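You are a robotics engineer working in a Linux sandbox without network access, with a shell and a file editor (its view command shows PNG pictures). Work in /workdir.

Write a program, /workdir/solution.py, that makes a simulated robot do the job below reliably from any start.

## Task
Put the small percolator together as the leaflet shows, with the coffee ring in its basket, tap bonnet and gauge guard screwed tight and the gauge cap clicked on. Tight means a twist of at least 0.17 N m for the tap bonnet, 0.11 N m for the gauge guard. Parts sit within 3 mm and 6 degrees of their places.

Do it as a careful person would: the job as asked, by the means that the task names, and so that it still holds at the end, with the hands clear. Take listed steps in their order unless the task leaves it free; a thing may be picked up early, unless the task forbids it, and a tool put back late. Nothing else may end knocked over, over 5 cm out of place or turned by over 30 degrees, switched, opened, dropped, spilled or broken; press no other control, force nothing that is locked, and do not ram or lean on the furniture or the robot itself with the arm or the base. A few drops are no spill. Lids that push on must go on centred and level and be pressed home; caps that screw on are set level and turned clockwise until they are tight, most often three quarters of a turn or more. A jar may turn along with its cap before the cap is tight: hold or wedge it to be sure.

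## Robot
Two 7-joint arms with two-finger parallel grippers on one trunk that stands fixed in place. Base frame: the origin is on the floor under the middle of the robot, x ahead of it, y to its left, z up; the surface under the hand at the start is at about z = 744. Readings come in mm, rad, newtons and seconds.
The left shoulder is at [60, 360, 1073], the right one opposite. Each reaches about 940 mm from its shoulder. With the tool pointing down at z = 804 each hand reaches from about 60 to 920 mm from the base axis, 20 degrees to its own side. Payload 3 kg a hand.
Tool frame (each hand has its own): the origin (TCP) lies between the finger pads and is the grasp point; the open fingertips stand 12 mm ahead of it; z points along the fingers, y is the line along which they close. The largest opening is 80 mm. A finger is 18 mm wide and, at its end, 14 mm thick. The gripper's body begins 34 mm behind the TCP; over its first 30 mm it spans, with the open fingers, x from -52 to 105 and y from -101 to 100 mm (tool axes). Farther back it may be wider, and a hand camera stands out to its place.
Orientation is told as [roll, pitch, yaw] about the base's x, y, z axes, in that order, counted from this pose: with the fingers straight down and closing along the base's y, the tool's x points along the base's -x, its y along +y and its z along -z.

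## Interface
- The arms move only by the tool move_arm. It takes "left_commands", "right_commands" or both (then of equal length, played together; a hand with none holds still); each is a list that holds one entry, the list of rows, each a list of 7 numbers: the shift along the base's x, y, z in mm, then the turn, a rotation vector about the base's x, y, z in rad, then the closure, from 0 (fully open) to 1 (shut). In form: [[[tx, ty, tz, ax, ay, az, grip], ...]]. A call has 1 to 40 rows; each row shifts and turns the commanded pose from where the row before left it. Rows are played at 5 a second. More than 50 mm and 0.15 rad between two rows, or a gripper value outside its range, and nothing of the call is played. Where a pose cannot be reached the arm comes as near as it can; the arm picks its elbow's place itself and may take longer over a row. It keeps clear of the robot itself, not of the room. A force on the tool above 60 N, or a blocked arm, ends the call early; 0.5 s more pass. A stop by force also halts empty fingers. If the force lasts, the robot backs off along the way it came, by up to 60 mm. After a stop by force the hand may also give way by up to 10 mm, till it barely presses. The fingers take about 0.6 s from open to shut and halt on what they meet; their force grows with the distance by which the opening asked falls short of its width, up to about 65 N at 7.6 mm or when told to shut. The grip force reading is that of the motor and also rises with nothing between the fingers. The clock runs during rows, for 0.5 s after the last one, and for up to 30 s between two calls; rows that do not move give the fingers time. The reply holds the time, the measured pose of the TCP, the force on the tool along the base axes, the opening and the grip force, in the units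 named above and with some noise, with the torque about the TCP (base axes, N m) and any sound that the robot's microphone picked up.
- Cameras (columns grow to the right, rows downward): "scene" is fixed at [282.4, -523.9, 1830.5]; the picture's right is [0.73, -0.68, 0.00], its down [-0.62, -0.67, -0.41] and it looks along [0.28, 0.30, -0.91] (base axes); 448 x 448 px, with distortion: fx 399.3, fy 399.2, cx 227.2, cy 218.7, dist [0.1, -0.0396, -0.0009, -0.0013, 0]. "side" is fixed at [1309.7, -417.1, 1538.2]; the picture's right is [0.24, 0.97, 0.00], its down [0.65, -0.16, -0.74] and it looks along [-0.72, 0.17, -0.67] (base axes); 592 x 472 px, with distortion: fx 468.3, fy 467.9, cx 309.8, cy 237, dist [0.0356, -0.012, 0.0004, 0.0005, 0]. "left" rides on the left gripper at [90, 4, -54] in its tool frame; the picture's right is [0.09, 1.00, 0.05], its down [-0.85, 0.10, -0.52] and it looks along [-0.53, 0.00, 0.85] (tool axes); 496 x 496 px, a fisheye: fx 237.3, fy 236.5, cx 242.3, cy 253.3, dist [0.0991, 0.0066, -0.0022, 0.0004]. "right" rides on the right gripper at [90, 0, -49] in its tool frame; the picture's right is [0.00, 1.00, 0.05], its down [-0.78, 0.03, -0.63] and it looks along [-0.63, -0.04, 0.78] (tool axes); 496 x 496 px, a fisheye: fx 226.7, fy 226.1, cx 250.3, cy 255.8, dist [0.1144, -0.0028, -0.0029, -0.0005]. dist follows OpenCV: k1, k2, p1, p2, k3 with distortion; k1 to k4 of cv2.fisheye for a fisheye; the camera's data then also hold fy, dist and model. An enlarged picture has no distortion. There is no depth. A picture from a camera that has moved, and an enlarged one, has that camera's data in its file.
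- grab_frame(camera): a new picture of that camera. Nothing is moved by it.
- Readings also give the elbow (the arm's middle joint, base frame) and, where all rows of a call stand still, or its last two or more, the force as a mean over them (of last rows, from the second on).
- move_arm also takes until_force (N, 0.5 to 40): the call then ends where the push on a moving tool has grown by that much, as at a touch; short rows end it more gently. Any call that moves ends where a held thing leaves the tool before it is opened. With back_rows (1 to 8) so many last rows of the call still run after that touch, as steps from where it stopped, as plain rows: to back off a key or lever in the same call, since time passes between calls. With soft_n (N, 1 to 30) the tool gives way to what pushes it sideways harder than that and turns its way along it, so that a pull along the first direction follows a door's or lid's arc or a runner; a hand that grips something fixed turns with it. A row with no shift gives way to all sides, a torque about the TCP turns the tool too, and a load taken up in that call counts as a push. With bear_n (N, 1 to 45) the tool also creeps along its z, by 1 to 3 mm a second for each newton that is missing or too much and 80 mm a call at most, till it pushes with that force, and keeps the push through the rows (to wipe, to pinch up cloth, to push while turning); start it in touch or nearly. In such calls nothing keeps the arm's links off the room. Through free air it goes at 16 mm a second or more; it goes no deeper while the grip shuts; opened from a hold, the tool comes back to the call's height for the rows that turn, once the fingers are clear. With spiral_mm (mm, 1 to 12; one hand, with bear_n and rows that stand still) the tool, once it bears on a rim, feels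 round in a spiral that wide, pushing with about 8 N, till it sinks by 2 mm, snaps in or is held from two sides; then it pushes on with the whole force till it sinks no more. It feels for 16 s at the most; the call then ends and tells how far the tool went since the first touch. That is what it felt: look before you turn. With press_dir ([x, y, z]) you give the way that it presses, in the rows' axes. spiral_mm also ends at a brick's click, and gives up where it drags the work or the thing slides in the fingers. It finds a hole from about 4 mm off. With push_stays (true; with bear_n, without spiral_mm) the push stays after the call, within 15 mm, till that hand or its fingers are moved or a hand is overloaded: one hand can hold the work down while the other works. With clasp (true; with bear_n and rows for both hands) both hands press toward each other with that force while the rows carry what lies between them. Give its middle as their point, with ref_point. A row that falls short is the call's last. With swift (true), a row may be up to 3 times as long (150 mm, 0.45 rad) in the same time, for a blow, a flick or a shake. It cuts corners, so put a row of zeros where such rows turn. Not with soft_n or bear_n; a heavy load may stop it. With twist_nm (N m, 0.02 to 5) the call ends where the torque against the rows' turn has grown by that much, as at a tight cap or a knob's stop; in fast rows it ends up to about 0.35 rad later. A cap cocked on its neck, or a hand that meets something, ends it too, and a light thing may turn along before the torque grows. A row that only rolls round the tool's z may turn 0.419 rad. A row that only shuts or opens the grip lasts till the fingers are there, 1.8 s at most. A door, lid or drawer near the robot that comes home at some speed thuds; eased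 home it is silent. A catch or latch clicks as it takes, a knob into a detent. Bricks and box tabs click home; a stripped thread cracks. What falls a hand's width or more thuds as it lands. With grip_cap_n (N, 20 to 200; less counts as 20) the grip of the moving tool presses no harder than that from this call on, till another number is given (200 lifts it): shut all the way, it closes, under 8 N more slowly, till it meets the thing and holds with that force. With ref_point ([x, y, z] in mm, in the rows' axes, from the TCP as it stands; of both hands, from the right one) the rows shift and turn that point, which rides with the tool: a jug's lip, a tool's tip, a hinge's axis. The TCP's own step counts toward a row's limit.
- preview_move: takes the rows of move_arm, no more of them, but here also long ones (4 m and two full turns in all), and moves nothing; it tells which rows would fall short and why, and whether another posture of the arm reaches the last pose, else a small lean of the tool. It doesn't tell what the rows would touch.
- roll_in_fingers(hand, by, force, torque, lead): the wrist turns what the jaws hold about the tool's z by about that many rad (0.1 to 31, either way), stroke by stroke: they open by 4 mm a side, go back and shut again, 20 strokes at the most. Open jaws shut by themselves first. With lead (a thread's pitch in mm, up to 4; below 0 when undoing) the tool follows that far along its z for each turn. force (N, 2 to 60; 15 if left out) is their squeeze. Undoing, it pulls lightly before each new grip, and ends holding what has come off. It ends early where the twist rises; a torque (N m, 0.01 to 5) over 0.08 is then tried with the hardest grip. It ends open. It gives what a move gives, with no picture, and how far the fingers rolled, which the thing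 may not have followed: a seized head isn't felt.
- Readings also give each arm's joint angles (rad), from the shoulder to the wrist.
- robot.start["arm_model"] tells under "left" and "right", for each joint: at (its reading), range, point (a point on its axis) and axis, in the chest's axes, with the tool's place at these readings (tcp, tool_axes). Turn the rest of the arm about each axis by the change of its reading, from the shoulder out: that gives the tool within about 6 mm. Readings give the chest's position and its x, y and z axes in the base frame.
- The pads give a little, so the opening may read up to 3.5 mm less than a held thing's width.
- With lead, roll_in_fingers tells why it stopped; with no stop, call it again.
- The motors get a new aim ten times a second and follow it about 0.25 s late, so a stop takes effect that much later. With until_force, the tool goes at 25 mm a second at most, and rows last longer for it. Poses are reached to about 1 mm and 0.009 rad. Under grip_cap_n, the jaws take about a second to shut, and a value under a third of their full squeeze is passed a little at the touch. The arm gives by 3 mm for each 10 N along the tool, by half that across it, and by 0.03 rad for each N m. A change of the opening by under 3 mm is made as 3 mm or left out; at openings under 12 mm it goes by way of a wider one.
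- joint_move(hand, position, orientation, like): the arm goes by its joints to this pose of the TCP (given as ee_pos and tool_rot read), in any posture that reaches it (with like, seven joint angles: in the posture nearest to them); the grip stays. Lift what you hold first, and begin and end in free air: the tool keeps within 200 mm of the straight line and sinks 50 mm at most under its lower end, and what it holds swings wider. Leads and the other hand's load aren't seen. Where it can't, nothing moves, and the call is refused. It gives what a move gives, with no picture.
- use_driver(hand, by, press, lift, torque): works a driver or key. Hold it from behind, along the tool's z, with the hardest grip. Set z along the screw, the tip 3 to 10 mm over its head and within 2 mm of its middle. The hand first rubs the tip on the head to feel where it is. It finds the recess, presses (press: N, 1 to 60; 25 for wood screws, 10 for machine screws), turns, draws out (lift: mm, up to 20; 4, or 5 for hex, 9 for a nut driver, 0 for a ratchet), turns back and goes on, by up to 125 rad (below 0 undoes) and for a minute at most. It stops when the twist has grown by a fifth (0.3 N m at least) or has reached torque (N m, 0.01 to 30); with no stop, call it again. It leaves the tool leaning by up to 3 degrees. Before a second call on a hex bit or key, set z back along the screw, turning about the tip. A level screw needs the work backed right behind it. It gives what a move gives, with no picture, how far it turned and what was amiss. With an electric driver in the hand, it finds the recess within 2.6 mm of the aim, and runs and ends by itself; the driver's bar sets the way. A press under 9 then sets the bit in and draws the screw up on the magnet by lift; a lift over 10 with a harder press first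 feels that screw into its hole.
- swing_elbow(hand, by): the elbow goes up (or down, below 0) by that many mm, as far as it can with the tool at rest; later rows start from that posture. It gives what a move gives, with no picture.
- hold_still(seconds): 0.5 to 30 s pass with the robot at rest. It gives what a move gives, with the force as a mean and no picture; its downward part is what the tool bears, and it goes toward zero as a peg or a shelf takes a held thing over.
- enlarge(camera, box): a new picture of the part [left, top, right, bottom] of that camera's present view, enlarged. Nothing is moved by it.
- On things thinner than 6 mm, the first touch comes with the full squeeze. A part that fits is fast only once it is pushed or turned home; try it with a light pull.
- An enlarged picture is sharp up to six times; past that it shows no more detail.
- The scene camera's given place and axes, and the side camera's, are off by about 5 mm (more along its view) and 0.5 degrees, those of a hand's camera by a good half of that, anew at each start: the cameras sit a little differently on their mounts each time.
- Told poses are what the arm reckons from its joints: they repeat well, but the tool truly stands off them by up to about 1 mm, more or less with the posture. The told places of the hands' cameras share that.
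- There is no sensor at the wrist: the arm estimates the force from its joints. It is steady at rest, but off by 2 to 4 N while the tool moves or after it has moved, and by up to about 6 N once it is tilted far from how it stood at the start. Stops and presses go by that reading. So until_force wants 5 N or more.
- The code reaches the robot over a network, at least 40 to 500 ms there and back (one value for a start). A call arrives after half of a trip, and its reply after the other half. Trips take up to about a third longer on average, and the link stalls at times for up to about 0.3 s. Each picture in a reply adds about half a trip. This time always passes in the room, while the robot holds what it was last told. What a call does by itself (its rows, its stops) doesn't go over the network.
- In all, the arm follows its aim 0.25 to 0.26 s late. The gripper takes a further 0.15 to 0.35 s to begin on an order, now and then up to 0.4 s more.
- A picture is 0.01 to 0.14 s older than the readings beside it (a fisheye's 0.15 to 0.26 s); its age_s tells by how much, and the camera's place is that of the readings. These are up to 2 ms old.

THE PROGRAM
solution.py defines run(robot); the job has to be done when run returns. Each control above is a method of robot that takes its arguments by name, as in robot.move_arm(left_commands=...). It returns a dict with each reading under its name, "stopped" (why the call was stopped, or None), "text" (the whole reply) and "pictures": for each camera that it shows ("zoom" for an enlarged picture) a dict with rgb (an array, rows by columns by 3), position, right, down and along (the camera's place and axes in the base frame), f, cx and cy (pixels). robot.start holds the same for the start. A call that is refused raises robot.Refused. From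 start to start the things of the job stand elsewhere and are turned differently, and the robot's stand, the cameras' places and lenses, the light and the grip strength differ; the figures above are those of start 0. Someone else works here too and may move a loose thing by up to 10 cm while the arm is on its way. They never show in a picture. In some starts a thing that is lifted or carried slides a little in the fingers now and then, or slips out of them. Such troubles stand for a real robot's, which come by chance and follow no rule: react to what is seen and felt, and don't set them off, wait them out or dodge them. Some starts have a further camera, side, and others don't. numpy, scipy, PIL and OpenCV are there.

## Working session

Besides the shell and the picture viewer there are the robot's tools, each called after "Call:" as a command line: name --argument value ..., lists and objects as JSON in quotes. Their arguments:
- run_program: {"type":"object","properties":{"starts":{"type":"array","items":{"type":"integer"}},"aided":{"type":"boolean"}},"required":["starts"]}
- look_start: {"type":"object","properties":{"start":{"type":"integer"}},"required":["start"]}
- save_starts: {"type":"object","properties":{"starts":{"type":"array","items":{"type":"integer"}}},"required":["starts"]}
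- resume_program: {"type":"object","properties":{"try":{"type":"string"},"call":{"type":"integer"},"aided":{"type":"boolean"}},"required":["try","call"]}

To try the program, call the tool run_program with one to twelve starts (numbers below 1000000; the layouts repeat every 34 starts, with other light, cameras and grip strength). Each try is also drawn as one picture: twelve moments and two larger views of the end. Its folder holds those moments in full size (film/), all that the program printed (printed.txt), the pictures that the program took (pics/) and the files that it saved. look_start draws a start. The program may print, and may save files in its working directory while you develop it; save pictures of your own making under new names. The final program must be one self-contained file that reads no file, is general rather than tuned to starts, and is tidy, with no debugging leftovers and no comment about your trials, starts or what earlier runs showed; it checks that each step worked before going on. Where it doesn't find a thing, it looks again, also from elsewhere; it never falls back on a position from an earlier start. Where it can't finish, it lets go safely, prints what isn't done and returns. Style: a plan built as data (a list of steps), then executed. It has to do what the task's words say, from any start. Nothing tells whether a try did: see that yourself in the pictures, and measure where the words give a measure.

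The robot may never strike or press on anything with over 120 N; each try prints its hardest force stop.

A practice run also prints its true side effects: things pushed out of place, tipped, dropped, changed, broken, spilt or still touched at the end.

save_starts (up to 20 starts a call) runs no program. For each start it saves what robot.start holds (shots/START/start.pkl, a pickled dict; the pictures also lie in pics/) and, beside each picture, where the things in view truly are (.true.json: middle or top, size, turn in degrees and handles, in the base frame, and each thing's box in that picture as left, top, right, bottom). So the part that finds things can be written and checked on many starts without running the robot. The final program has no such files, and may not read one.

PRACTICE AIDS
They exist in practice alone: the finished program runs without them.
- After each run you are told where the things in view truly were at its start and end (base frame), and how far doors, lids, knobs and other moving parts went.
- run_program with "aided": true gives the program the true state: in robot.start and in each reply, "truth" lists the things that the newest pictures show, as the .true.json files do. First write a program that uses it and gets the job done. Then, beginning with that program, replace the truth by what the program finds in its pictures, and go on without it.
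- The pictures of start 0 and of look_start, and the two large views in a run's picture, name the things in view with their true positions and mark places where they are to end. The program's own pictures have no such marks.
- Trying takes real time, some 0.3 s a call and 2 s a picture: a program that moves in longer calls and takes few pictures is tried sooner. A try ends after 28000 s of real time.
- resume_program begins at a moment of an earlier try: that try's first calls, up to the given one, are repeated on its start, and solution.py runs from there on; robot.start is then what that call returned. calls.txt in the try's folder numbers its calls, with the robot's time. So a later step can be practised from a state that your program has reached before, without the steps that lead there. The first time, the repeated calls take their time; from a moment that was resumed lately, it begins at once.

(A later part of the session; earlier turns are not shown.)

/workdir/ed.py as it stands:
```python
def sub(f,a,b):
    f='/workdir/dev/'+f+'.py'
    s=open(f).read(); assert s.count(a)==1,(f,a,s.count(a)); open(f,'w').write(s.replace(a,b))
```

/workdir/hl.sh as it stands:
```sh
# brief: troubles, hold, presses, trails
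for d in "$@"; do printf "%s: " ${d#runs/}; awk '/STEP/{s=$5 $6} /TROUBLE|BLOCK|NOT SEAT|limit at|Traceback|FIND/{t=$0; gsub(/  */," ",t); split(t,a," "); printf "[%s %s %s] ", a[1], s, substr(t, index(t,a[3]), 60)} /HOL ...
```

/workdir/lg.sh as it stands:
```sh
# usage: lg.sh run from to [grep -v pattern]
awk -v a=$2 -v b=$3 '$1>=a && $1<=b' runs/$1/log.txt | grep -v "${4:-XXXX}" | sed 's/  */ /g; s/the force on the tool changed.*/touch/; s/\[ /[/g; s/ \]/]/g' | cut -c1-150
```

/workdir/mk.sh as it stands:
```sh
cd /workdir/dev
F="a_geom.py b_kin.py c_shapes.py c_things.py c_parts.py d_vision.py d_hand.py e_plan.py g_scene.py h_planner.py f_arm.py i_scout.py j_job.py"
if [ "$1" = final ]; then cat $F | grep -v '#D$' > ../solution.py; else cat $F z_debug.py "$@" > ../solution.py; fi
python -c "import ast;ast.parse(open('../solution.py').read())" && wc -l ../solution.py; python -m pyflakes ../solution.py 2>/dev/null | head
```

```bash
cd /workdir; sh hl.sh runs/071* | cut -c1-600; sh lg.sh 071_start2026 49 85 "refine\|suspect\|examine\|tray" | cut -c1-170 | head -40; cat dev/g_scene.py
```

```text
071_start2026: [41  FIND tap spring [668.83 86.43 739.22] 300] l18:1 l32:1 l45:1 HOLD right 102.41 s18:11 s27:-1 s27:-1 lean 0.4 HOLD right 121.84 g18:1 g32:-0 
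 49 59 plan right direct [15. 0. 8.] [15. 0. 8.] 0.83
 51 63 at pump stem m 0.58 s 0.67 d [-0.5 0. 0.7] lean 0.0 err [-0.5 -0.2 -0.7] #31
 52 66 shut gap 9.0 miss [-0.22 0.13 -0.]
 53 66 held pump stem m 0.60 s 0.72 d [-0.5 0.3 -0.1] lean 1.2 err [0.3 0.4 -1.] #32
 54 68 travel right [673.85 -201.25 1009.96] [15. 0. 7.]
 57 73 held pump stem m 0.66 s 1.00 d [-0.1 -0. 0.2] lean 0.2 err [-0.1 0.7 -0.4] #33
 59 73 pot percolator m 0.57 s 0.91 d [0.9 0.6 -0.5] lean 0.0 err [-0.7 0.5 -0.2] #34
 59 73 travel right [674.5 -200.49 967.34] [15. 0. 7.]
 61 76 held pump stem m 0.65 s 1.00 d [-0.3 0. 0.5] lean 0.5 err [-0.5 0.3 0.6] #35
 61 76 pot percolator m 0.56 s 0.19 d [0. -0. 0.7] lean 0.0 err [-0.7 0.5 0.5] #36
 62 80 > move_arm stopped in row 16 (right hand): touch
 62 80 lowered to 61.59 floor 59.5 off [-0.05 0.55] F [0.5 -2.9 3.7]
 63 80 held pump stem m 0.55 s 0.79 d [-0.2 0. 0.1] lean 0.1 err [-0.8 0.2 0.3] #37
 63 80 TRUE [0.85 -0.77 62.] tilt 1 yaw 154.0 pot [673.94 -201.15 739.] -141.0
 66 84 trails 0.59 pump stem m 0.30 s 1.00 d [-3.8 -0.3 -0.3] lean 4.0 err [-3.8 -0.8 33.] #38
 68 84 pot percolator m 0.56 s 0.89 d [0.1 0.1 -0.3] lean 0.0 err [-0.6 0.6 0.2] #39
 68 84 inspect pump stem m 0.53 s 0.76 d [-0.7 0.6 -0.6] lean 0.5 err [-0.4 -0.1 -0.4] #40
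 68 84 off [0.91 0.13 -0.21] 0.53
 68 84 TRUE [1.48 0. 62.] tilt 0 yaw 153.0 pot [673.94 -201.15 739.] -141.0
 68 84 STEP fit stem spring
 68 84 plan right direct [75. 0. -15.] [75. -0. -15.] 11.18
 69 88 travel right [703.01 0.64 924.22] [75. 0. -15.]
 72 91 travel right [703.01 0.64 819.22] [75. 0. -15.]
 75 93 plan right direct [75. 0. -15.] [75. 0. -15.] 8.02
 77 99 at stem spring m 0.74 s 0.94 d [0.1 0.1 -0.1] lean 0.0 err [-0.8 0.6 -0.7] #46
 78 101 shut gap 17.3 miss [-0.68 0.36 0.]
 79 101 held stem spring m 0.72 s 0.97 d [0.1 0. -0.1] lean 0.8 err [-0.8 0.4 -0.7] #47
 80 103 travel right [673.36 -200.35 1017.92] [75. -0. -14.]
 82 107 held stem spring m 0.69 s 1.00 d [0.1 -0. -0.2] lean 0.7 err [0.1 0.9 -1.] #48
 84 107 pot percolator m 0.52 s 0.90 d [0.4 0.5 -0.3] lean 0.0 err [0.6 1.3 -0.1] #49
 84 107 travel right [672.91 -200.09 975.84] [75. -0. -14.]
# ---------------------------------------------------------------- what stands where

TABLE = 740.0  # the table's rough height, till it is measured
SHOVE = 120.0  # how far someone else may have moved a part


class Scene:
    """The poses of the things as last seen, the parts that sit in the pot, and where missing ones last were."""

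    def __init__(self, table):
        self.table, self.poses, self.seated, self.last = table, {}, [], {}

    def loose(self):
        return {name: pose for name, pose in self.poses.items() if name in PARTS and name not in self.seated}

    def cloud(self, name):
        return self.poses[name].out(SHAPES[name].cloud)

    def forget(self, name):
        self.last[name] = self.poses.pop(name).p

    def things(self, *without):
        return [(SHAPES[name], pose) for name, pose in self.poses.items() if name not in without]

    def relief(self, *without):
        return Relief(self.table, [pose.out(shape.cloud) for shape, pose in self.things(*without)])

    def note(self, name, pose):
        """Parts that sit in the pot go with it."""
        for part in self.seated if name == POT else ():
            self.poses[part] = pose @ self.poses[POT].inverse() @ self.poses[part]
        self.poses[name] = pose

    def note_with_pot(self, name, pose):
        """Notes a part that is fast on the pot, and so tells where the pot stands."""
        self.note(POT, self.poses[POT].shifted((pose.p - self.seat(PARTS[name], 0).p) * (1, 1, 0)))
        self.note(name, pose)

    def seat(self, part, height):
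        return self.poses[POT] @ Pose(part.seat + height * UP)

    def at_seat(self, part, pose):
        return norm(self.seat(part, 0).into(pose.p)[:2]) < 12 and pose.p[2] > self.table + 50

    def depth(self, part, pose=None):
        """The height of a part's foot in the pot, if it is at its seat."""
        pose = pose or self.poses[part.name]
        return pose.p[2] - self.poses[POT].p[2] if self.at_seat(part, pose) else np.inf

    def wedged(self, part):
        return part.push and part.name in self.poses and self.depth(part) < part.inside

    def off_trays(self, points):
        """How far each point lies outside the nearest tray."""
        return np.min([np.full(len(points), np.inf)] + [np.abs(self.poses[name].into(points)[:, :2]).max(1) - 138
                                                        for name in TRAYS if name in self.poses], 0)

    def off_table(self, points):
        """How far each point lies beyond where the table is sure to be: under the trays, between and behind them."""
        left, right = (self.poses[name].p for name in TRAYS)
        aside, near, _ = upright((left + right) / 2, heading(left - right)).into(points).T
        return np.maximum(near - 160, np.abs(aside) - norm(left - right) / 2 - 220)

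    def overhang(self, name, pose, view):
        """The share of the ground all round a part that seems to be no table; its edge and the floor can look like one."""
        cloud, ways = pose.out(SHAPES[name].cloud) * (1, 1, 0), level(np.arange(24) * pi / 12)
        ring = cloud[(cloud @ ways.T).argmax(0)] + 9 * ways + self.table * UP
        ring = ring[view.shows(ring + 2 * UP, [*self.things(name), (SHAPES[name], pose)]) & (self.off_trays(ring) > 16)]
        if len(ring) < 3:
            return 0.0
        red, _, blue = np.log(cv2.remap(view.rgb, view.project(ring[None]), None, cv2.INTER_LINEAR)[0].T + 8.0)
        pale = red - blue < max(0.05, 0.6 * np.percentile(red - blue, 85))
        return np.sum(pale & (self.off_table(ring) > 0)) / (len(ring) + 4)

    def ground(self, middle, radius, step):
        """Points on the table and the trays' floors."""
        points = lattice(*[span(-radius, radius, step)] * 2, [0])
        points = points[norm(points) <= radius] + vec(*middle[:2], self.table)
        return points + np.multiply.outer(self.off_trays(points) < 0, TRAY_FLOOR * UP)

    def free_spots(self, part):
        """The roomiest spots on the trays and between them, at some distance from each other."""
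        ends = [self.poses[name].p for name in TRAYS]
        points = self.ground(np.mean(ends, 0), 650, 12)
        off, between = self.off_trays(points), cKDTree(along(*ends, 10)).query(points)[0] < 110
        points = points[(off < -part.shape.radius - 20) | (off > part.shape.radius + 15) & between]
        others = np.concatenate([pose.out(shape.cloud[::5]) for shape, pose in self.things(part.name)])
        others = others[others[:, 2] > self.table + TRAY_FLOOR + 3]
        tall = others[others[:, 2] > self.table + 35]
        room = np.minimum(cKDTree(others[:, :2]).query(points[:, :2])[0] - part.shape.radius,
                          cKDTree(tall[:, :2]).query(points[:, :2])[0] / 3)
        spots, least = [], 0.4 * room.max()
        while len(spots) < 8 and room.max() >= least:
            spots.append(points[room.argmax()])
            room[norm(points - spots[-1]) < 70] = -np.inf
        return np.array(spots)

    def fit(self, name, guess, views, reach, spin=False):
        """Fits a thing that rests on the table or a tray."""
        shape = SHAPES[name]
        if guess.lean > 0.3:
            doubt, turns = (reach, reach, 1.5, 0.08, 0.08, 0.15), 1
        else:
            tip, swing = 0.04 * (guess.lean > 0.06), 0.3 if shape.spins > 1 else reach / 150 * (len(shape.pieces) > 1)
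            doubt, turns = (reach, reach, 0.8 * (name not in TRAYS), tip, tip, swing), shape.spins if spin else 1
        return best_of(Fitting(shape, guess @ upright(AXIS, 2 * pi * k / turns), views, doubt, self.things(name)).solve(reach)
                       for k in range(turns))

    def refine(self, name, views, reach, least=SEEN):
        """Notes a better pose for a known thing if these views show it; tells whether they do."""
        fit = self.fit(name, self.poses[name], views, reach, spin=True)
        D.fit("refine", name, fit, self.poses[name])  #D
        if fit.match > least:
            self.note(name, fit.pose)
        return fit.match > least

    def level(self, views, near):
        """Fits the pot near one of these poses, and by the empty pot the table's height; tells if its turn is sure."""
        empty = not self.seated
        body = best_of(Fitting(POT_BODY, pose, views, (8, 8, 8 * empty, 0, 0, 0)).solve(10) for pose in near)
        turns = [upright(AXIS, yaw) for yaw in span(0, 2 * pi, 0.04)]
        turned = max((Fitting(POT_FITTINGS, guess, views, (2, 2, 2 * empty, 0, 0, 0.04)).solve(4)
                      for guess in scan(POT_FITTINGS, body.pose.p[None], turns, views, 2, 6)),
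                     key=lambda fit: (fit.match - 0.12) * fit.count)
        fit = Fitting(SHAPES[POT], turned.pose, views, (3, 3, 3 * empty, 0, 0, 0.02)).solve(3)
        D.fit("level %.2f %d" % (turned.match, turned.count), POT, fit, fit.pose, None, TAP)  #D
        if fit.match > 0.15:
            self.table = fit.pose.p[2]
            self.note(POT, fit.pose)
            for name in {*TRAYS, "leaflet"} & set(self.poses):
                self.poses[name] = self.poses[name].shifted((self.table - self.poses[name].p[2]) * UP)
        return turned.match > FAINT and turned.count > 300

    def sketch(self, views):
        """Roughly finds the pot, the trays at its sides and the leaflet behind; tells whether all are known."""
        self.level(views, scan(POT_BODY, self.ground(vec(650, -100), 520, 8), [ORIGIN], views, 7, 3))
        for name, beside, way in ((TRAYS[0], POT, (-50, 300)), (TRAYS[1], POT, (-80, -300)), ("leaflet", TRAYS[0], (260, 0))):
            if beside in self.poses:
                guesses = self.guesses(name, views, self.poses[beside].p[:2] + way, 280, STANDING, 4)
                fit = best_of((self.fit(name, guess, views, 13) for guess in guesses), 1)
                D.fit("sketch", name, fit, fit.pose)  #D
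                if fit.likeness(1) > 0.22:
                    self.note(name, fit.pose)
        return {POT, *TRAYS, "leaflet"} <= set(self.poses)

    def turn_trays(self):
        """A tray's outline is the same four ways round; the part in its first holder tells which it is."""
        for tray, part in zip(TRAYS, ("pump stem", "gauge guard")):
            holder = SHAPES[tray].pieces[-2].at.p
            self.poses[tray] = min((self.poses[tray] @ upright(AXIS, k * pi / 2) for k in range(4)),
                                   key=lambda pose: norm(pose.out(holder) - self.poses[part].p))

    def guesses(self, name, views, middle, radius, rests, count):
        """Where in this circle the thing may be, by these views."""
        shape = SHAPES[name]
        step = 0.75 * np.sqrt(shape.size)
        places = self.ground(middle, radius, step)
        if shape.size > 100:
            places[:, 2] = self.table
        poses = []
        for lean, roll in np.radians(rests):
            axes = turn(vec(0, lean, 0)) @ turn(roll * UP)
            foot = -axes @ shape.middle * (1, 1, 0) - (shape.cloud @ axes[2]).min() * UP if lean else AXIS
            yaws = np.arange(0, 2 * pi, 1.6 * step / shape.size) if lean else shape.yaws
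            poses += [upright(AXIS, yaw) @ Pose(foot, axes) for yaw in yaws]
        if shape.size < 100:
            places = places[(self.relief(name, *TRAYS).lack(places[:, None], 6, 0) < 0.5) & (self.off_table(places) < 75)]
            places = places[views[0].shows(places + poses[0].out(shape.middle), self.things(name, *TRAYS))]
        return scan(shape, places, poses, views, 0.6 * step, count)

    def perched(self, name, views, middle, radius):
        """Fits a part that has fallen into this circle; it may lie at any slant, and on or in other things."""
        shape, relief, things = SHAPES[name], self.relief(name), self.things(name)
        step, bare = 0.75 * np.sqrt(shape.size), [view.without(things) for view in views]
        places, swing, hull = self.ground(middle, radius, step), 2 * step / shape.size, shape.cloud[::ceil(len(shape.cloud) / 80)]
        rests = [Pose(AXIS, turn(lean * level(yaw))) @ Pose(-shape.middle) for lean in span(0, 1.9 if shape.lying else 0.7, swing)
                 for yaw in span(0, 2 * pi, swing / (sin(lean) + 1e-3))[1:]]
        lifts = vec(*(relief.lack(places[:, None] + rest.out(hull), 2, 0) for rest in rests))
        fits = [Fitting(shape, guess, bare, (5, 5, 8, 0.12, 0.12, 0.12), things).solve(8)
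                for guess in scan(shape, places + lifts[..., None] * UP, rests, bare, 0.6 * step, 12)]
        return Fitting(shape, max(fits, key=Fit.evidence).pose, views, (2, 2, 3, 0.05, 0.05, 0.05), things).solve(3)
```

```bash
cd /workdir && cat > solution.py <<'EOF'
def run(robot):
    r = robot.start
    print(r["stopped"], r["right_ee_pos"], r["right_tool_rot"], r["right_finger_gap"], [l for l in r["text"].split("\n") if "heard" in l])
    robot.hold_still(seconds=1)
    r = robot.grab_frame(camera="right")
    print([t for t in r["truth"] if t["name"] in ("pump stem", "small percolator")])
EOF
cat t9.py | head -30 | cut -c1-200; grep -n "def fallen" -A3 dev/*.py | grep -v "^dev/x" | head -5; sed -n 140,235p dev/f_arm.py
```

```text
from dbg import *
from types import SimpleNamespace as NS
def state(d,*step):
    calls,st,table,poses,seated,hands=load(f'runs/{d}/states.pkl')[step]
    sc=Scene(table); sc.poses={k:Pose(*v) for k,v in poses.items()}; sc.seated=seated
    H=[NS(chain=Chain(st,h),aim=Pose(*x[2]),side=h,offset=lambda s:99,bracket=Pose(*x[0]),part=None) for h,x in zip(('left','right'),hands)]
    return sc,H,Planner(H,sc)
if __name__=='__main__':
    sc,H,PL=state('040_start22','fit','tap spring'); s=PARTS['tap spring']
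    for m in PL.options(s,sc.poses[s.name],True):
        print(m.hand.side,np.degrees(m.take.angles),m.take.cost,[(round(np.degrees(p.yaw)),round(p.cost,1),round((p.pose@m.held).p[2]-sc.table-90,1)) for p in PL.puts(m.hand,s,m.held,PL.room(s))])
    m=next(PL.options(s,sc.poses[s.name],True))
    for k in range(8):
        held=m.held@Pose(RANDOM.normal(0,.4,3),turn(RANDOM.normal(0,.006,3)))
        ps=PL.puts(m.hand,s,held,PL.room(s))
        print([(round(np.degrees(p.yaw)),round(p.cost,1),round((p.pose@held).p[2]-sc.table-90,1),m.hand.chain.posture(p.p[None],p.angles[None])[1]) for p in ps])
dev/a_geom.py:139:def fallen(pose):
dev/a_geom.py-140-    return pose.lean > rad(25)
dev/a_geom.py-141-
dev/a_geom.py-142-


class Hand(Arm):
    """An arm with its camera, and the part that it holds with that part's pose in the tool's frame."""

    def __init__(self, robot, side):
        super().__init__(robot, side)
        self.lens = View(robot.start["pictures"][side])
        self.bracket, self.mount = self.pose.inverse() @ self.lens.camera, ORIGIN
        self.part = self.held = self.first_view = None

    def shoot(self, control, name, **arguments):
        if not self.settled:
            time.sleep(0.25)  # a picture is that much older than its readings
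            self.settled = True
        view = View(self.ask(control, camera=self.side, **arguments)["pictures"][name], self.mount)
        view.tool = view.camera @ (self.bracket @ self.mount).inverse()
        view.covers = [(hand_shape(round(self.gap)), view.tool)]
        D.shot(self, view)  #D
        return view

    def frame(self):
        return self.shoot("grab_frame", self.side)

    def zoom(self, points, margin=8):
        """An enlarged view of these points and so many mm around them."""
        points = (self.pose @ self.bracket @ self.mount).into(points)
        pixels = self.lens.project(self.lens.camera.out(points))
        margin *= self.lens.focal[0] / norm(points.mean(0))
        middle = (pixels.min(0) + pixels.max(0)) / 2
        half = np.maximum(pixels.max(0) - middle + margin, 30)
        low, high = (middle - half).clip(10, self.lens.size - 70), (middle + half).clip(70, self.lens.size - 10)
        return self.shoot("enlarge", "zoom", box=[int(edge) for edge in (*low, *high)])

    def calibrate(self):
        if self.gap < WIDEST - 1:
            self.open(WIDEST)
        corners = vec(*[(x, y, z) for x in (-12, 14) for y, z in ((36, 16), (58, 16), (40, -34), (72, -34))])
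        views = [self.zoom(self.pose.out(corners * (1, sign, 1)), 0) for sign in (1, -1)]
        for view in views:
            view.covers = []
        mount, match = find_mount(views, views[0].tool, round(self.gap))
        D.log("mount", self.side, match, mount.p, np.degrees(rotvec(mount.R)))  #D
        if match > SEEN:
            self.mount = self.mount @ mount
        return match > SEEN

    def past_part(self, view):
        """The view with the held part blocking it."""
        view = copy(view)
        view.covers = view.covers + [(self.part.shape, view.tool @ self.held)]
        return view

    def feel(self):
        if not max(EMPTY, self.part.width - 7) < self.gap < self.part.width + 3:
            raise Trouble(f"the {self.part.name} is not between the fingers")

    def refit(self, things, slide, view=None):
        """Finds anew how the held part lies in the fingers; it may have slid by so much along its axis."""
        self.feel()
        part = self.part
        view = view or self.zoom((self.pose @ self.held).out(part.shape.cloud))
        tool, pose, spin = view.tool, view.tool @ self.held, 0.1 * (part.shape.spins > 1)
        about = pose @ upright(pose.into(tool.p)[2] * UP, heading(tool.R[:, 1] @ pose.R) - pi / 2)
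        shape = part.shape
        if part.soft:
            pose, shapes = Pose(pose.p, about.R), [shape.squeezed(share) for share in span(0.48, 0.88, 0.04)]
            shape = max(shapes, key=lambda one: Fitting(one, pose, [view], (0.4, 0.6, 0.3, 0.01, 0.01, 0), things, about).solve(1).match)
        fit = Fitting(shape, pose, [view], (1.2, 0.6, slide, 0.012, 0.03, spin), things, about).solve(3)
        if fit.sight < 0.3:
            return
        if fit.match < SURE:
            slid = best_of(Fitting(shape, pose, [view], (5, 1.5, 6, 0.08, 0.25, 4 * spin), things, about).solve(reach)
                           for reach in (6, 0.5 * shape.size))
            fit = slid if slid.match > max(fit.match + 0.06, 0.42) else fit
        D.fit("held", part.name, fit, pose, tool)  #D
        if fit.match < FAINT:
            raise Trouble(f"the {part.name} is not seen in the fingers")
        self.held = tool.inverse() @ fit.pose

    def trails(self, part, left, things):
        """Whether the part that was let go at this pose has come along."""
        poses = self.pose @ self.held, left
        view = self.zoom(np.concatenate([pose.out(part.shape.cloud) for pose in poses]))
        came, stayed = (Fitting(part.shape, pose, [view], (3, 3, 1.2, 0.04, 0.04, 0), things).solve(6) for pose in poses)
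        D.fit("trails %.2f" % stayed.match, part.name, came, poses[0])  #D
        return came.sight > 0.3 and came.match > max(0.45, stayed.match + 0.1)
```

Call:
resume_program --try "070_start2026" --call 60 --aided true

```text
start 2026: the program ran to its end; ended at 87 s after 2 calls; force stops 0; side effects: none; picture: runs/072_start2026/film.png
truly, at the start (base frame, mm): pump stem middle [767.0, 5.0, 818.0], turned 159.0 degrees; stem spring middle [704.0, 0.0, 751.0], turned 7.0 degrees; coffee basket middle [742.0, 160.0, 767.0], turned -171.0 degrees; coffee filter ring middle [590.0, -448.0, 752.0], turned 141.0 degrees; spreader plate middle [612.0, 49.0, 751.0], turned -66.0 degrees; percolator lid middle [676.0, -587.0, 766.0], turned 54.0 degrees; tap seat cup middle [597.0, 241.0, 758.0], turned 1.0 degrees; tap spring middle [522.0, -59.0, 746.0], turned -129.0 degrees; sight tube middle [693.0, -453.0, 806.0], turned 10.0 degrees; tap bonnet middle [555.0, 153.0, 771.0], turned 178.0 degrees; gauge guard middle [768.0, -448.0, 805.0], turned 48.0 degrees; gauge cap middle [520.0, -542.0, 755.0], turned -56.0 degrees; small percolator middle [656.0, -179.0, 851.0], turned -141.0 degrees; basket tray middle [674.0, 86.0, 745.0], turned -88.0 degrees
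truly, at the end (base frame, mm): pump stem middle [642.0, -215.0, 871.0], turned 154.0 degrees; stem spring middle [704.0, 0.0, 751.0], turned 7.0 degrees; coffee basket middle [742.0, 160.0, 767.0], turned -171.0 degrees; coffee filter ring middle [590.0, -448.0, 752.0], turned 141.0 degrees; spreader plate middle [612.0, 49.0, 751.0], turned -66.0 degrees; percolator lid middle [676.0, -587.0, 766.0], turned 54.0 degrees; tap seat cup middle [597.0, 241.0, 758.0], turned 1.0 degrees; tap spring middle [522.0, -59.0, 746.0], turned -129.0 degrees; sight tube middle [693.0, -453.0, 806.0], turned 10.0 degrees; tap bonnet middle [555.0, 153.0, 771.0], turned 178.0 degrees; gauge guard middle [768.0, -448.0, 805.0], turned 48.0 degrees; gauge cap middle [520.0, -542.0, 755.0], turned -56.0 degrees; small percolator middle [656.0, -179.0, 851.0], turned -141.0 degrees; lid tray middle [647.0, -522.0, 751.0], turned -104.0 degrees
None [709.0, -317.6, 1074.9] [-0.002, -0.002, 1.831] 0.0 []
[{'name': 'pump stem', 'centre': [642.0, -215.0, 871.0], 'size': [38.0, 38.0, 150.0], 'yaw': 154.0, 'tilt': 38, 'foot_top_z': [795.0, 947.0]}, {'name': 'small percolator', 'centre': [656.0, -179.0, 851.0], 'size': [224.0, 231.0, 225.0], 'yaw': -141.0, 'tilt': 0, 'foot_top_z': [739.0, 964.0]}]
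```

Call:
resume_program --try "070_start2026" --call 54 --aided true

```text
start 2026: the program ran to its end; ended at 77 s after 2 calls; force stops 0; side effects: none; picture: runs/073_start2026/film.png
truly, at the start (base frame, mm): pump stem middle [767.0, 5.0, 818.0], turned 159.0 degrees; stem spring middle [704.0, 0.0, 751.0], turned 7.0 degrees; coffee basket middle [742.0, 160.0, 767.0], turned -171.0 degrees; coffee filter ring middle [590.0, -448.0, 752.0], turned 141.0 degrees; spreader plate middle [612.0, 49.0, 751.0], turned -66.0 degrees; percolator lid middle [676.0, -587.0, 766.0], turned 54.0 degrees; tap seat cup middle [597.0, 241.0, 758.0], turned 1.0 degrees; tap spring middle [522.0, -59.0, 746.0], turned -129.0 degrees; sight tube middle [693.0, -453.0, 806.0], turned 10.0 degrees; tap bonnet middle [555.0, 153.0, 771.0], turned 178.0 degrees; gauge guard middle [768.0, -448.0, 805.0], turned 48.0 degrees; gauge cap middle [520.0, -542.0, 755.0], turned -56.0 degrees; small percolator middle [656.0, -179.0, 851.0], turned -141.0 degrees; basket tray middle [674.0, 86.0, 745.0], turned -88.0 degrees
truly, at the end (base frame, mm): pump stem middle [642.0, -215.0, 871.0], turned 154.0 degrees; stem spring middle [704.0, 0.0, 751.0], turned 7.0 degrees; coffee basket middle [742.0, 160.0, 767.0], turned -171.0 degrees; coffee filter ring middle [590.0, -448.0, 752.0], turned 141.0 degrees; spreader plate middle [612.0, 49.0, 751.0], turned -66.0 degrees; percolator lid middle [676.0, -587.0, 766.0], turned 54.0 degrees; tap seat cup middle [597.0, 241.0, 758.0], turned 1.0 degrees; tap spring middle [522.0, -59.0, 746.0], turned -129.0 degrees; sight tube middle [693.0, -453.0, 806.0], turned 10.0 degrees; tap bonnet middle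 [555.0, 153.0, 771.0], turned 178.0 degrees; gauge guard middle [768.0, -448.0, 805.0], turned 48.0 degrees; gauge cap middle [520.0, -542.0, 755.0], turned -56.0 degrees; small percolator middle [656.0, -179.0, 851.0], turned -141.0 degrees; basket tray middle [674.0, 86.0, 745.0], turned -88.0 degrees; lid tray middle [647.0, -522.0, 751.0], turned -104.0 degrees; percolator leaflet middle [1016.0, -5.0, 871.0], turned -90.0 degrees
stopped in row 17 (right hand): the held thing left the tool; the commanded pose is now the measured one [673.1, -201.6, 1009.4] [0.003, -0.127, 0.262] 0.0 ['heard: thud']
[{'name': 'pump stem', 'centre': [642.0, -215.0, 871.0], 'size': [38.0, 38.0, 150.0], 'yaw': 154.0, 'tilt': 38, 'foot_top_z': [795.0, 947.0]}, {'name': 'small percolator', 'centre': [656.0, -179.0, 851.0], 'size': [224.0, 231.0, 225.0], 'yaw': -141.0, 'tilt': 0, 'foot_top_z': [739.0, 964.0]}]
```

```bash
cd /workdir && python3 - <<'EOF'
from ed import sub
sub('j_job', "for limit in (2.2, 2.4, 2.8, 3.0):", "for limit in (1.9, 2.1, 2.6, 3.0):")
EOF
sh mk.sh
```

```text
2526 ../solution.py
```

Call:
run_program --starts '[2027,156,157,158,159,160,161,162]' --aided true

```text
start 2027: the program ran to its end; ended at 969 s after 619 calls; force stops 0; side effects: none; picture: runs/074_start2027/film.png
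truly, at the start (base frame, mm): pump stem middle [854.0, 22.0, 811.0], turned 142.0 degrees; stem spring middle [823.0, 128.0, 744.0], turned -63.0 degrees; coffee basket middle [888.0, 190.0, 760.0], turned 87.0 degrees; coffee filter ring middle [461.0, -232.0, 745.0], turned 180.0 degrees; spreader plate middle [720.0, 147.0, 744.0], turned 120.0 degrees; percolator lid middle [495.0, -403.0, 759.0], turned -58.0 degrees; tap seat cup middle [791.0, 386.0, 751.0], turned 65.0 degrees; tap spring middle [692.0, 299.0, 739.0], turned -106.0 degrees; sight tube middle [553.0, -262.0, 799.0], turned 135.0 degrees; tap bonnet middle [739.0, 306.0, 764.0], turned 30.0 degrees; gauge guard middle [617.0, -323.0, 798.0], turned -141.0 degrees; gauge cap middle [363.0, -314.0, 748.0], turned 35.0 degrees; small percolator middle [666.0, -118.0, 844.0], turned -129.0 degrees; lid tray middle [477.0, -341.0, 744.0], turned -128.0 degrees
truly, at the end (base frame, mm): pump stem middle [678.0, -129.0, 869.0], turned 142.0 degrees; stem spring middle [678.0, -129.0, 873.0], turned -88.0 degrees; coffee basket middle [678.0, -129.0, 905.0], turned 92.0 degrees; coffee filter ring middle [675.0, -129.0, 893.0], turned 135.0 degrees; spreader plate middle [677.0, -128.0, 932.0], turned 122.0 degrees; percolator lid middle [678.0, -128.0, 973.0], turned -57.0 degrees; tap seat cup middle [576.0, -49.0, 825.0], turned 4.0 degrees; tap spring middle [576.0, -49.0, 829.0], turned -104.0 degrees; sight tube middle [562.0, -153.0, 885.0], turned 135.0 degrees; tap bonnet middle [576.0, -49.0, 849.0], turned 11.0 degrees; gauge guard middle [562.0, -153.0, 877.0], turned -140.0 degrees; gauge cap middle [562.0, -153.0, 943.0], turned 33.0 degrees

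start 156: the program ran to its end; ended at 1430 s after 688 calls; force stops 0; side effects: none; picture: runs/074_start156/film.png
truly, at the start (base frame, mm): pump stem middle [767.0, 5.0, 818.0], turned 159.0 degrees; stem spring middle [704.0, 0.0, 751.0], turned 7.0 degrees; coffee basket middle [741.0, 160.0, 767.0], turned -171.0 degrees; coffee filter ring middle [591.0, -448.0, 752.0], turned 141.0 degrees; spreader plate middle [612.0, 49.0, 751.0], turned -66.0 degrees; percolator lid middle [676.0, -587.0, 766.0], turned 54.0 degrees; tap seat cup middle [597.0, 242.0, 758.0], turned 1.0 degrees; tap spring middle [522.0, -58.0, 746.0], turned -129.0 degrees; sight tube middle [693.0, -453.0, 806.0], turned 10.0 degrees; tap bonnet middle [555.0, 154.0, 771.0], turned 178.0 degrees; gauge guard middle [768.0, -447.0, 805.0], turned 48.0 degrees; gauge cap middle [520.0, -542.0, 755.0], turned -56.0 degrees; small percolator middle [656.0, -179.0, 851.0], turned -141.0 degrees; basket tray middle [673.0, 87.0, 745.0], turned -88.0 degrees; lid tray middle [647.0, -521.0, 751.0], turned -104.0 degrees
truly, at the end (base frame, mm): pump stem middle [667.0, -195.0, 876.0], turned 157.0 degrees; stem spring middle [667.0, -195.0, 880.0], turned 12.0 degrees; coffee basket middle [667.0, -194.0, 912.0], turned 159.0 degrees; coffee filter ring middle [664.0, -197.0, 900.0], turned 88.0 degrees; spreader plate middle [668.0, -194.0, 939.0], turned -67.0 degrees; percolator lid middle [666.0, -194.0, 979.0], turned 50.0 degrees; tap seat cup middle [588.0, -92.0, 832.0], turned -15.0 degrees; tap spring middle [588.0, -92.0, 836.0], turned 170.0 degrees; sight tube middle [547.0, -189.0, 892.0], turned 10.0 degrees; tap bonnet middle [588.0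, -91.0, 856.0], turned 149.0 degrees; gauge guard middle [548.0, -189.0, 883.0], turned 48.0 degrees; gauge cap middle [548.0, -189.0, 950.0], turned -56.0 degrees
Not quite done: the coffee ring is not seen to lie in the middle.

start 157: the program ran to its end; ended at 928 s after 597 calls; force stops 0; side effects: none; picture: runs/074_start157/film.png
truly, at the start (base frame, mm): pump stem middle [850.0, 23.0, 812.0], turned -58.0 degrees; stem spring middle [823.0, 127.0, 744.0], turned -64.0 degrees; coffee basket middle [888.0, 190.0, 760.0], turned 87.0 degrees; coffee filter ring middle [461.0, -232.0, 745.0], turned 180.0 degrees; spreader plate middle [720.0, 146.0, 744.0], turned 120.0 degrees; percolator lid middle [495.0, -404.0, 759.0], turned -58.0 degrees; tap seat cup middle [791.0, 386.0, 751.0], turned 65.0 degrees; tap spring middle [693.0, 299.0, 739.0], turned -106.0 degrees; sight tube middle [552.0, -262.0, 799.0], turned 134.0 degrees; tap bonnet middle [739.0, 305.0, 764.0], turned 30.0 degrees; gauge guard middle [617.0, -323.0, 798.0], turned -141.0 degrees; gauge cap middle [363.0, -314.0, 748.0], turned 34.0 degrees; small percolator middle [666.0, -118.0, 844.0], turned -129.0 degrees; lid tray middle [477.0, -341.0, 744.0], turned -128.0 degrees
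truly, at the end (base frame, mm): pump stem middle [681.0, -132.0, 869.0], turned -56.0 degrees; stem spring middle [682.0, -131.0, 873.0], turned -118.0 degrees; coffee basket middle [682.0, -132.0, 905.0], turned 74.0 degrees; coffee filter ring middle [682.0, -134.0, 893.0], turned 167.0 degrees; spreader plate middle [682.0, -132.0, 932.0], turned 121.0 degrees; percolator lid middle [680.0, -133.0, 973.0], turned -55.0 degrees; tap seat cup middle [576.0, -56.0, 825.0], turned 21.0 degrees; tap spring middle [576.0, -56.0, 829.0], turned -103.0 degrees; sight tube middle [566.0, -161.0, 886.0], turned 134.0 degrees; tap bonnet middle [576.0, -56.0, 849.0], turned 23.0 degrees; gauge guard middle [565.0, -160.0, 877.0], turned -141.0 degrees; gauge cap middle [565.0, -160.0, 943.0], turned 38.0 degrees

start 158: the program ran to its end; ended at 1119 s after 691 calls; force stops 0; side effects: none; picture: runs/074_start158/film.png
truly, at the start (base frame, mm): pump stem middle [781.0, 60.0, 821.0], turned -171.0 degrees; stem spring middle [805.0, 129.0, 754.0], turned 28.0 degrees; coffee basket middle [741.0, 214.0, 770.0], turned 80.0 degrees; coffee filter ring middle [598.0, -367.0, 755.0], turned 43.0 degrees; spreader plate middle [633.0, 105.0, 754.0], turned -127.0 degrees; percolator lid middle [717.0, -459.0, 769.0], turned -63.0 degrees; tap seat cup middle [589.0, 268.0, 765.0], turned 50.0 degrees; tap spring middle [716.0, 308.0, 749.0], turned 135.0 degrees; sight tube middle [686.0, -344.0, 809.0], turned 18.0 degrees; tap bonnet middle [579.0, 224.0, 774.0], turned 154.0 degrees; gauge guard middle [770.0, -328.0, 808.0], turned -53.0 degrees; gauge cap middle [573.0, -504.0, 758.0], turned 13.0 degrees; small percolator middle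 [788.0, -128.0, 854.0], turned -107.0 degrees; lid tray middle [670.0, -427.0, 754.0], turned -91.0 degrees; basket tray middle [689.0, 144.0, 748.0], turned -89.0 degrees
truly, at the end (base frame, mm): pump stem middle [811.0, -137.0, 879.0], turned -168.0 degrees; stem spring middle [811.0, -137.0, 883.0], turned 56.0 degrees; coffee basket middle [811.0, -138.0, 915.0], turned 86.0 degrees; coffee filter ring middle [811.0, -138.0, 903.0], turned 48.0 degrees; spreader plate middle [811.0, -138.0, 942.0], turned -123.0 degrees; percolator lid middle [811.0, -139.0, 983.0], turned -59.0 degrees; tap seat cup middle [684.0, -109.0, 835.0], turned 57.0 degrees; tap spring middle [684.0, -109.0, 839.0], turned -148.0 degrees; sight tube middle [715.0, -209.0, 895.0], turned 18.0 degrees; tap bonnet middle [684.0, -108.0, 859.0], turned 156.0 degrees; gauge guard middle [716.0, -209.0, 887.0], turned -55.0 degrees; gauge cap middle [716.0, -209.0, 953.0], turned 14.0 degrees

start 159: the program ran to its end; ended at 510 s after 432 calls; force stops 0; side effects: none; picture: runs/074_start159/film.png
truly, at the start (base frame, mm): pump stem middle [740.0, -135.0, 825.0], turned 157.0 degrees; stem spring middle [587.0, 108.0, 758.0], turned 169.0 degrees; coffee basket middle [733.0, -1.0, 775.0], turned -95.0 degrees; coffee filter ring middle [494.0, -482.0, 759.0], turned 161.0 degrees; spreader plate middle [607.0, -81.0, 758.0], turned 40.0 degrees; percolator lid middle [594.0, -607.0, 774.0], turned 42.0 degrees; tap seat cup middle [621.0, 19.0, 769.0], turned 76.0 degrees; tap spring middle [741.0, 122.0, 753.0], turned -45.0 degrees; sight tube middle [610.0, -474.0, 814.0], turned -150.0 degrees; tap bonnet middle [578.0, 42.0, 766.0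], turned 54.0 degrees; gauge guard middle [679.0, -489.0, 813.0], turned -38.0 degrees; gauge cap middle [432.0, -584.0, 762.0], turned 73.0 degrees; small percolator middle [643.0, -302.0, 859.0], turned -103.0 degrees; lid tray middle [559.0, -565.0, 758.0], turned -103.0 degrees; basket tray middle [667.0, -35.0, 752.0], turned -100.0 degrees
truly, at the end (base frame, mm): pump stem middle [670.0, -308.0, 883.0], turned 157.0 degrees; stem spring middle [650.0, -268.0, 816.0], turned -126.0 degrees; coffee basket middle [733.0, -1.0, 775.0], turned -95.0 degrees; coffee filter ring middle [494.0, -482.0, 759.0], turned 161.0 degrees; spreader plate middle [607.0, -81.0, 758.0], turned 40.0 degrees; percolator lid middle [594.0, -607.0, 774.0], turned 42.0 degrees; tap seat cup middle [621.0, 19.0, 769.0], turned 76.0 degrees; tap spring middle [741.0, 122.0, 753.0], turned -45.0 degrees; sight tube middle [610.0, -474.0, 814.0], turned -150.0 degrees; tap bonnet middle [578.0, 42.0, 766.0], turned 54.0 degrees; gauge guard middle [679.0, -489.0, 813.0], turned -38.0 degrees; gauge cap middle [432.0, -584.0, 762.0], turned 73.0 degrees; lid tray middle [559.0, -565.0, 758.0], turned -103.0 degrees
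Stopped: neither hand can bring the stem spring to its place. Not done: fit stem spring, fit basket, fit coffee ring, slide coffee ring, fit spreader plate, fit lid, fit seat cup, plumb seat cup, fit tap spring, fit bonnet, screw bonnet, fit gauge guard, screw gauge guard, fit sight tube, fit gauge cap

start 160: the program ran to its end; ended at 1010 s after 620 calls; force stops 0; side effects: none; picture: runs/074_start160/film.png
truly, at the start (base frame, mm): pump stem middle [693.0, 258.0, 828.0], turned -13.0 degrees; stem spring middle [629.0, 221.0, 761.0], turned -78.0 degrees; coffee basket middle [621.0, 375.0, 777.0], turned 115.0 degrees; coffee filter ring middle [615.0, -205.0, 762.0], turned -53.0 degrees; spreader plate middle [540.0, 238.0, 761.0], turned 36.0 degrees; percolator lid middle [745.0, -280.0, 776.0], turned 52.0 degrees; tap seat cup middle [426.0, 441.0, 768.0], turned 118.0 degrees; tap spring middle [636.0, 266.0, 760.0], turned -76.0 degrees; sight tube middle [710.0, -152.0, 816.0], turned -24.0 degrees; tap bonnet middle [471.0, 337.0, 769.0], turned 100.0 degrees; gauge guard middle [776.0, -130.0, 815.0], turned -143.0 degrees; gauge cap middle [610.0, -304.0, 765.0], turned -170.0 degrees; basket tray middle [581.0, 312.0, 755.0], turned -72.0 degrees; small percolator middle [722.0, 57.0, 861.0], turned -103.0 degrees
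truly, at the end (base frame, mm): pump stem middle [742.0, 51.0, 885.0], turned -10.0 degrees; stem spring middle [742.0, 52.0, 889.0], turned -80.0 degrees; coffee basket middle [742.0, 52.0, 922.0], turned 118.0 degrees; coffee filter ring middle [742.0, 51.0, 909.0], turned -41.0 degrees; spreader plate middle [742.0, 52.0, 948.0], turned 39.0 degrees; percolator lid middle [742.0, 50.0, 989.0], turned 54.0 degrees; tap seat cup middle [614.0, 73.0, 842.0], turned -122.0 degrees; tap spring middle [614.0, 73.0, 846.0], turned -74.0 degrees; sight tube middle [651.0, -26.0, 902.0], turned -24.0 degrees; tap bonnet middle [614.0, 73.0, 866.0], turned 123.0 degrees; gauge guard middle [651.0, -25.0, 893.0], turned -173.0 degrees; gauge cap middle [651.0, -25.0, 960.0], turned -169.0 degrees

start 161: the program ran to its end; ended at 294 s after 118 calls; force stops 0; side effects: none; picture: runs/074_start161/film.png
truly, at the start (base frame, mm): pump stem middle [796.0, -68.0, 813.0], turned -119.0 degrees; stem spring middle [869.0, -115.0, 742.0], turned 65.0 degrees; coffee basket middle [792.0, 82.0, 763.0], turned -81.0 degrees; coffee filter ring middle [614.0, -483.0, 747.0], turned 47.0 degrees; spreader plate middle [659.0, 12.0, 746.0], turned -71.0 degrees; percolator lid middle [715.0, -626.0, 762.0], turned 39.0 degrees; tap seat cup middle [706.0, 146.0, 757.0], turned -104.0 degrees; tap spring middle [680.0, 164.0, 745.0], turned -22.0 degrees; sight tube middle [700.0, -501.0, 802.0], turned -66.0 degrees; tap bonnet middle [651.0, 116.0, 766.0], turned 148.0 degrees; gauge guard middle [779.0, -487.0, 801.0], turned 165.0 degrees; gauge cap middle [545.0, -611.0, 750.0], turned -15.0 degrees; small percolator middle [753.0, -291.0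, 847.0], turned -37.0 degrees; basket tray middle [730.0, 37.0, 740.0], turned -104.0 degrees; lid tray middle [667.0, -574.0, 746.0], turned -97.0 degrees
truly, at the end (base frame, mm): pump stem middle [769.0, -269.0, 871.0], turned -118.0 degrees; stem spring middle [860.0, -169.0, 742.0], turned 65.0 degrees; coffee basket middle [792.0, 82.0, 763.0], turned -81.0 degrees; coffee filter ring middle [614.0, -483.0, 747.0], turned 47.0 degrees; spreader plate middle [659.0, 12.0, 746.0], turned -71.0 degrees; percolator lid middle [715.0, -626.0, 762.0], turned 39.0 degrees; tap seat cup middle [706.0, 146.0, 757.0], turned -104.0 degrees; tap spring middle [680.0, 164.0, 745.0], turned -22.0 degrees; sight tube middle [700.0, -501.0, 802.0], turned -66.0 degrees; tap bonnet middle [651.0, 116.0, 766.0], turned 148.0 degrees; gauge guard middle [779.0, -487.0, 801.0], turned 165.0 degrees; gauge cap middle [545.0, -611.0, 750.0], turned -15.0 degrees
Stopped: neither hand can bring the stem spring to its place. Not done: fit stem spring, fit basket, fit coffee ring, slide coffee ring, fit spreader plate, fit lid, fit seat cup, plumb seat cup, fit tap spring, fit bonnet, screw bonnet, fit gauge guard, screw gauge guard, fit sight tube, fit gauge cap

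start 162: the program ran to its end; ended at 1028 s after 637 calls; force stops 0; side effects: none; picture: runs/074_start162/film.png
truly, at the start (base frame, mm): pump stem middle [812.0, -19.0, 821.0], turned 158.0 degrees; stem spring middle [736.0, -49.0, 754.0], turned -162.0 degrees; coffee basket middle [769.0, 106.0, 770.0], turned 137.0 degrees; coffee filter ring middle [508.0, -477.0, 755.0], turned -104.0 degrees; spreader plate middle [658.0, -1.0, 754.0], turned -172.0 degrees; percolator lid middle [652.0, -586.0, 769.0], turned 111.0 degrees; tap seat cup middle [661.0, 157.0, 765.0], turned -169.0 degrees; tap spring middle [611.0, 224.0, 749.0], turned 35.0 degrees; sight tube middle [633.0, -441.0, 809.0], turned -166.0 degrees; tap bonnet middle [632.0, 117.0, 774.0], turned -32.0 degrees; gauge guard middle [680.0, -442.0, 808.0], turned 161.0 degrees; gauge cap middle [483.0, -624.0, 758.0], turned -16.0 degrees; small percolator middle [667.0, -240.0, 854.0], turned -131.0 degrees; basket tray middle [717.0, 60.0, 748.0], turned -86.0 degrees; lid tray middle [594.0, -554.0, 754.0], turned -82.0 degrees
truly, at the end (base frame, mm): pump stem middle [684.0, -257.0, 879.0], turned 161.0 degrees; stem spring middle [684.0, -257.0, 883.0], turned -155.0 degrees; coffee basket middle [684.0, -258.0, 915.0], turned 129.0 degrees; coffee filter ring middle [685.0, -257.0, 903.0], turned -88.0 degrees; spreader plate middle [684.0, -258.0, 942.0], turned -171.0 degrees; percolator lid middle [683.0, -257.0, 982.0], turned 112.0 degrees; tap seat cup middle [584.0, -175.0, 835.0], turned 176.0 degrees; tap spring middle [584.0, -175.0, 839.0], turned 96.0 degrees; sight tube middle [568.0, -279.0, 895.0], turned -167.0 degrees; tap bonnet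 middle [584.0, -174.0, 859.0], turned -55.0 degrees; gauge guard middle [567.0, -278.0, 886.0], turned 116.0 degrees; gauge cap middle [567.0, -278.0, 953.0], turned -15.0 degrees; lid tray middle [594.0, -553.0, 754.0], turned -82.0 degrees
```

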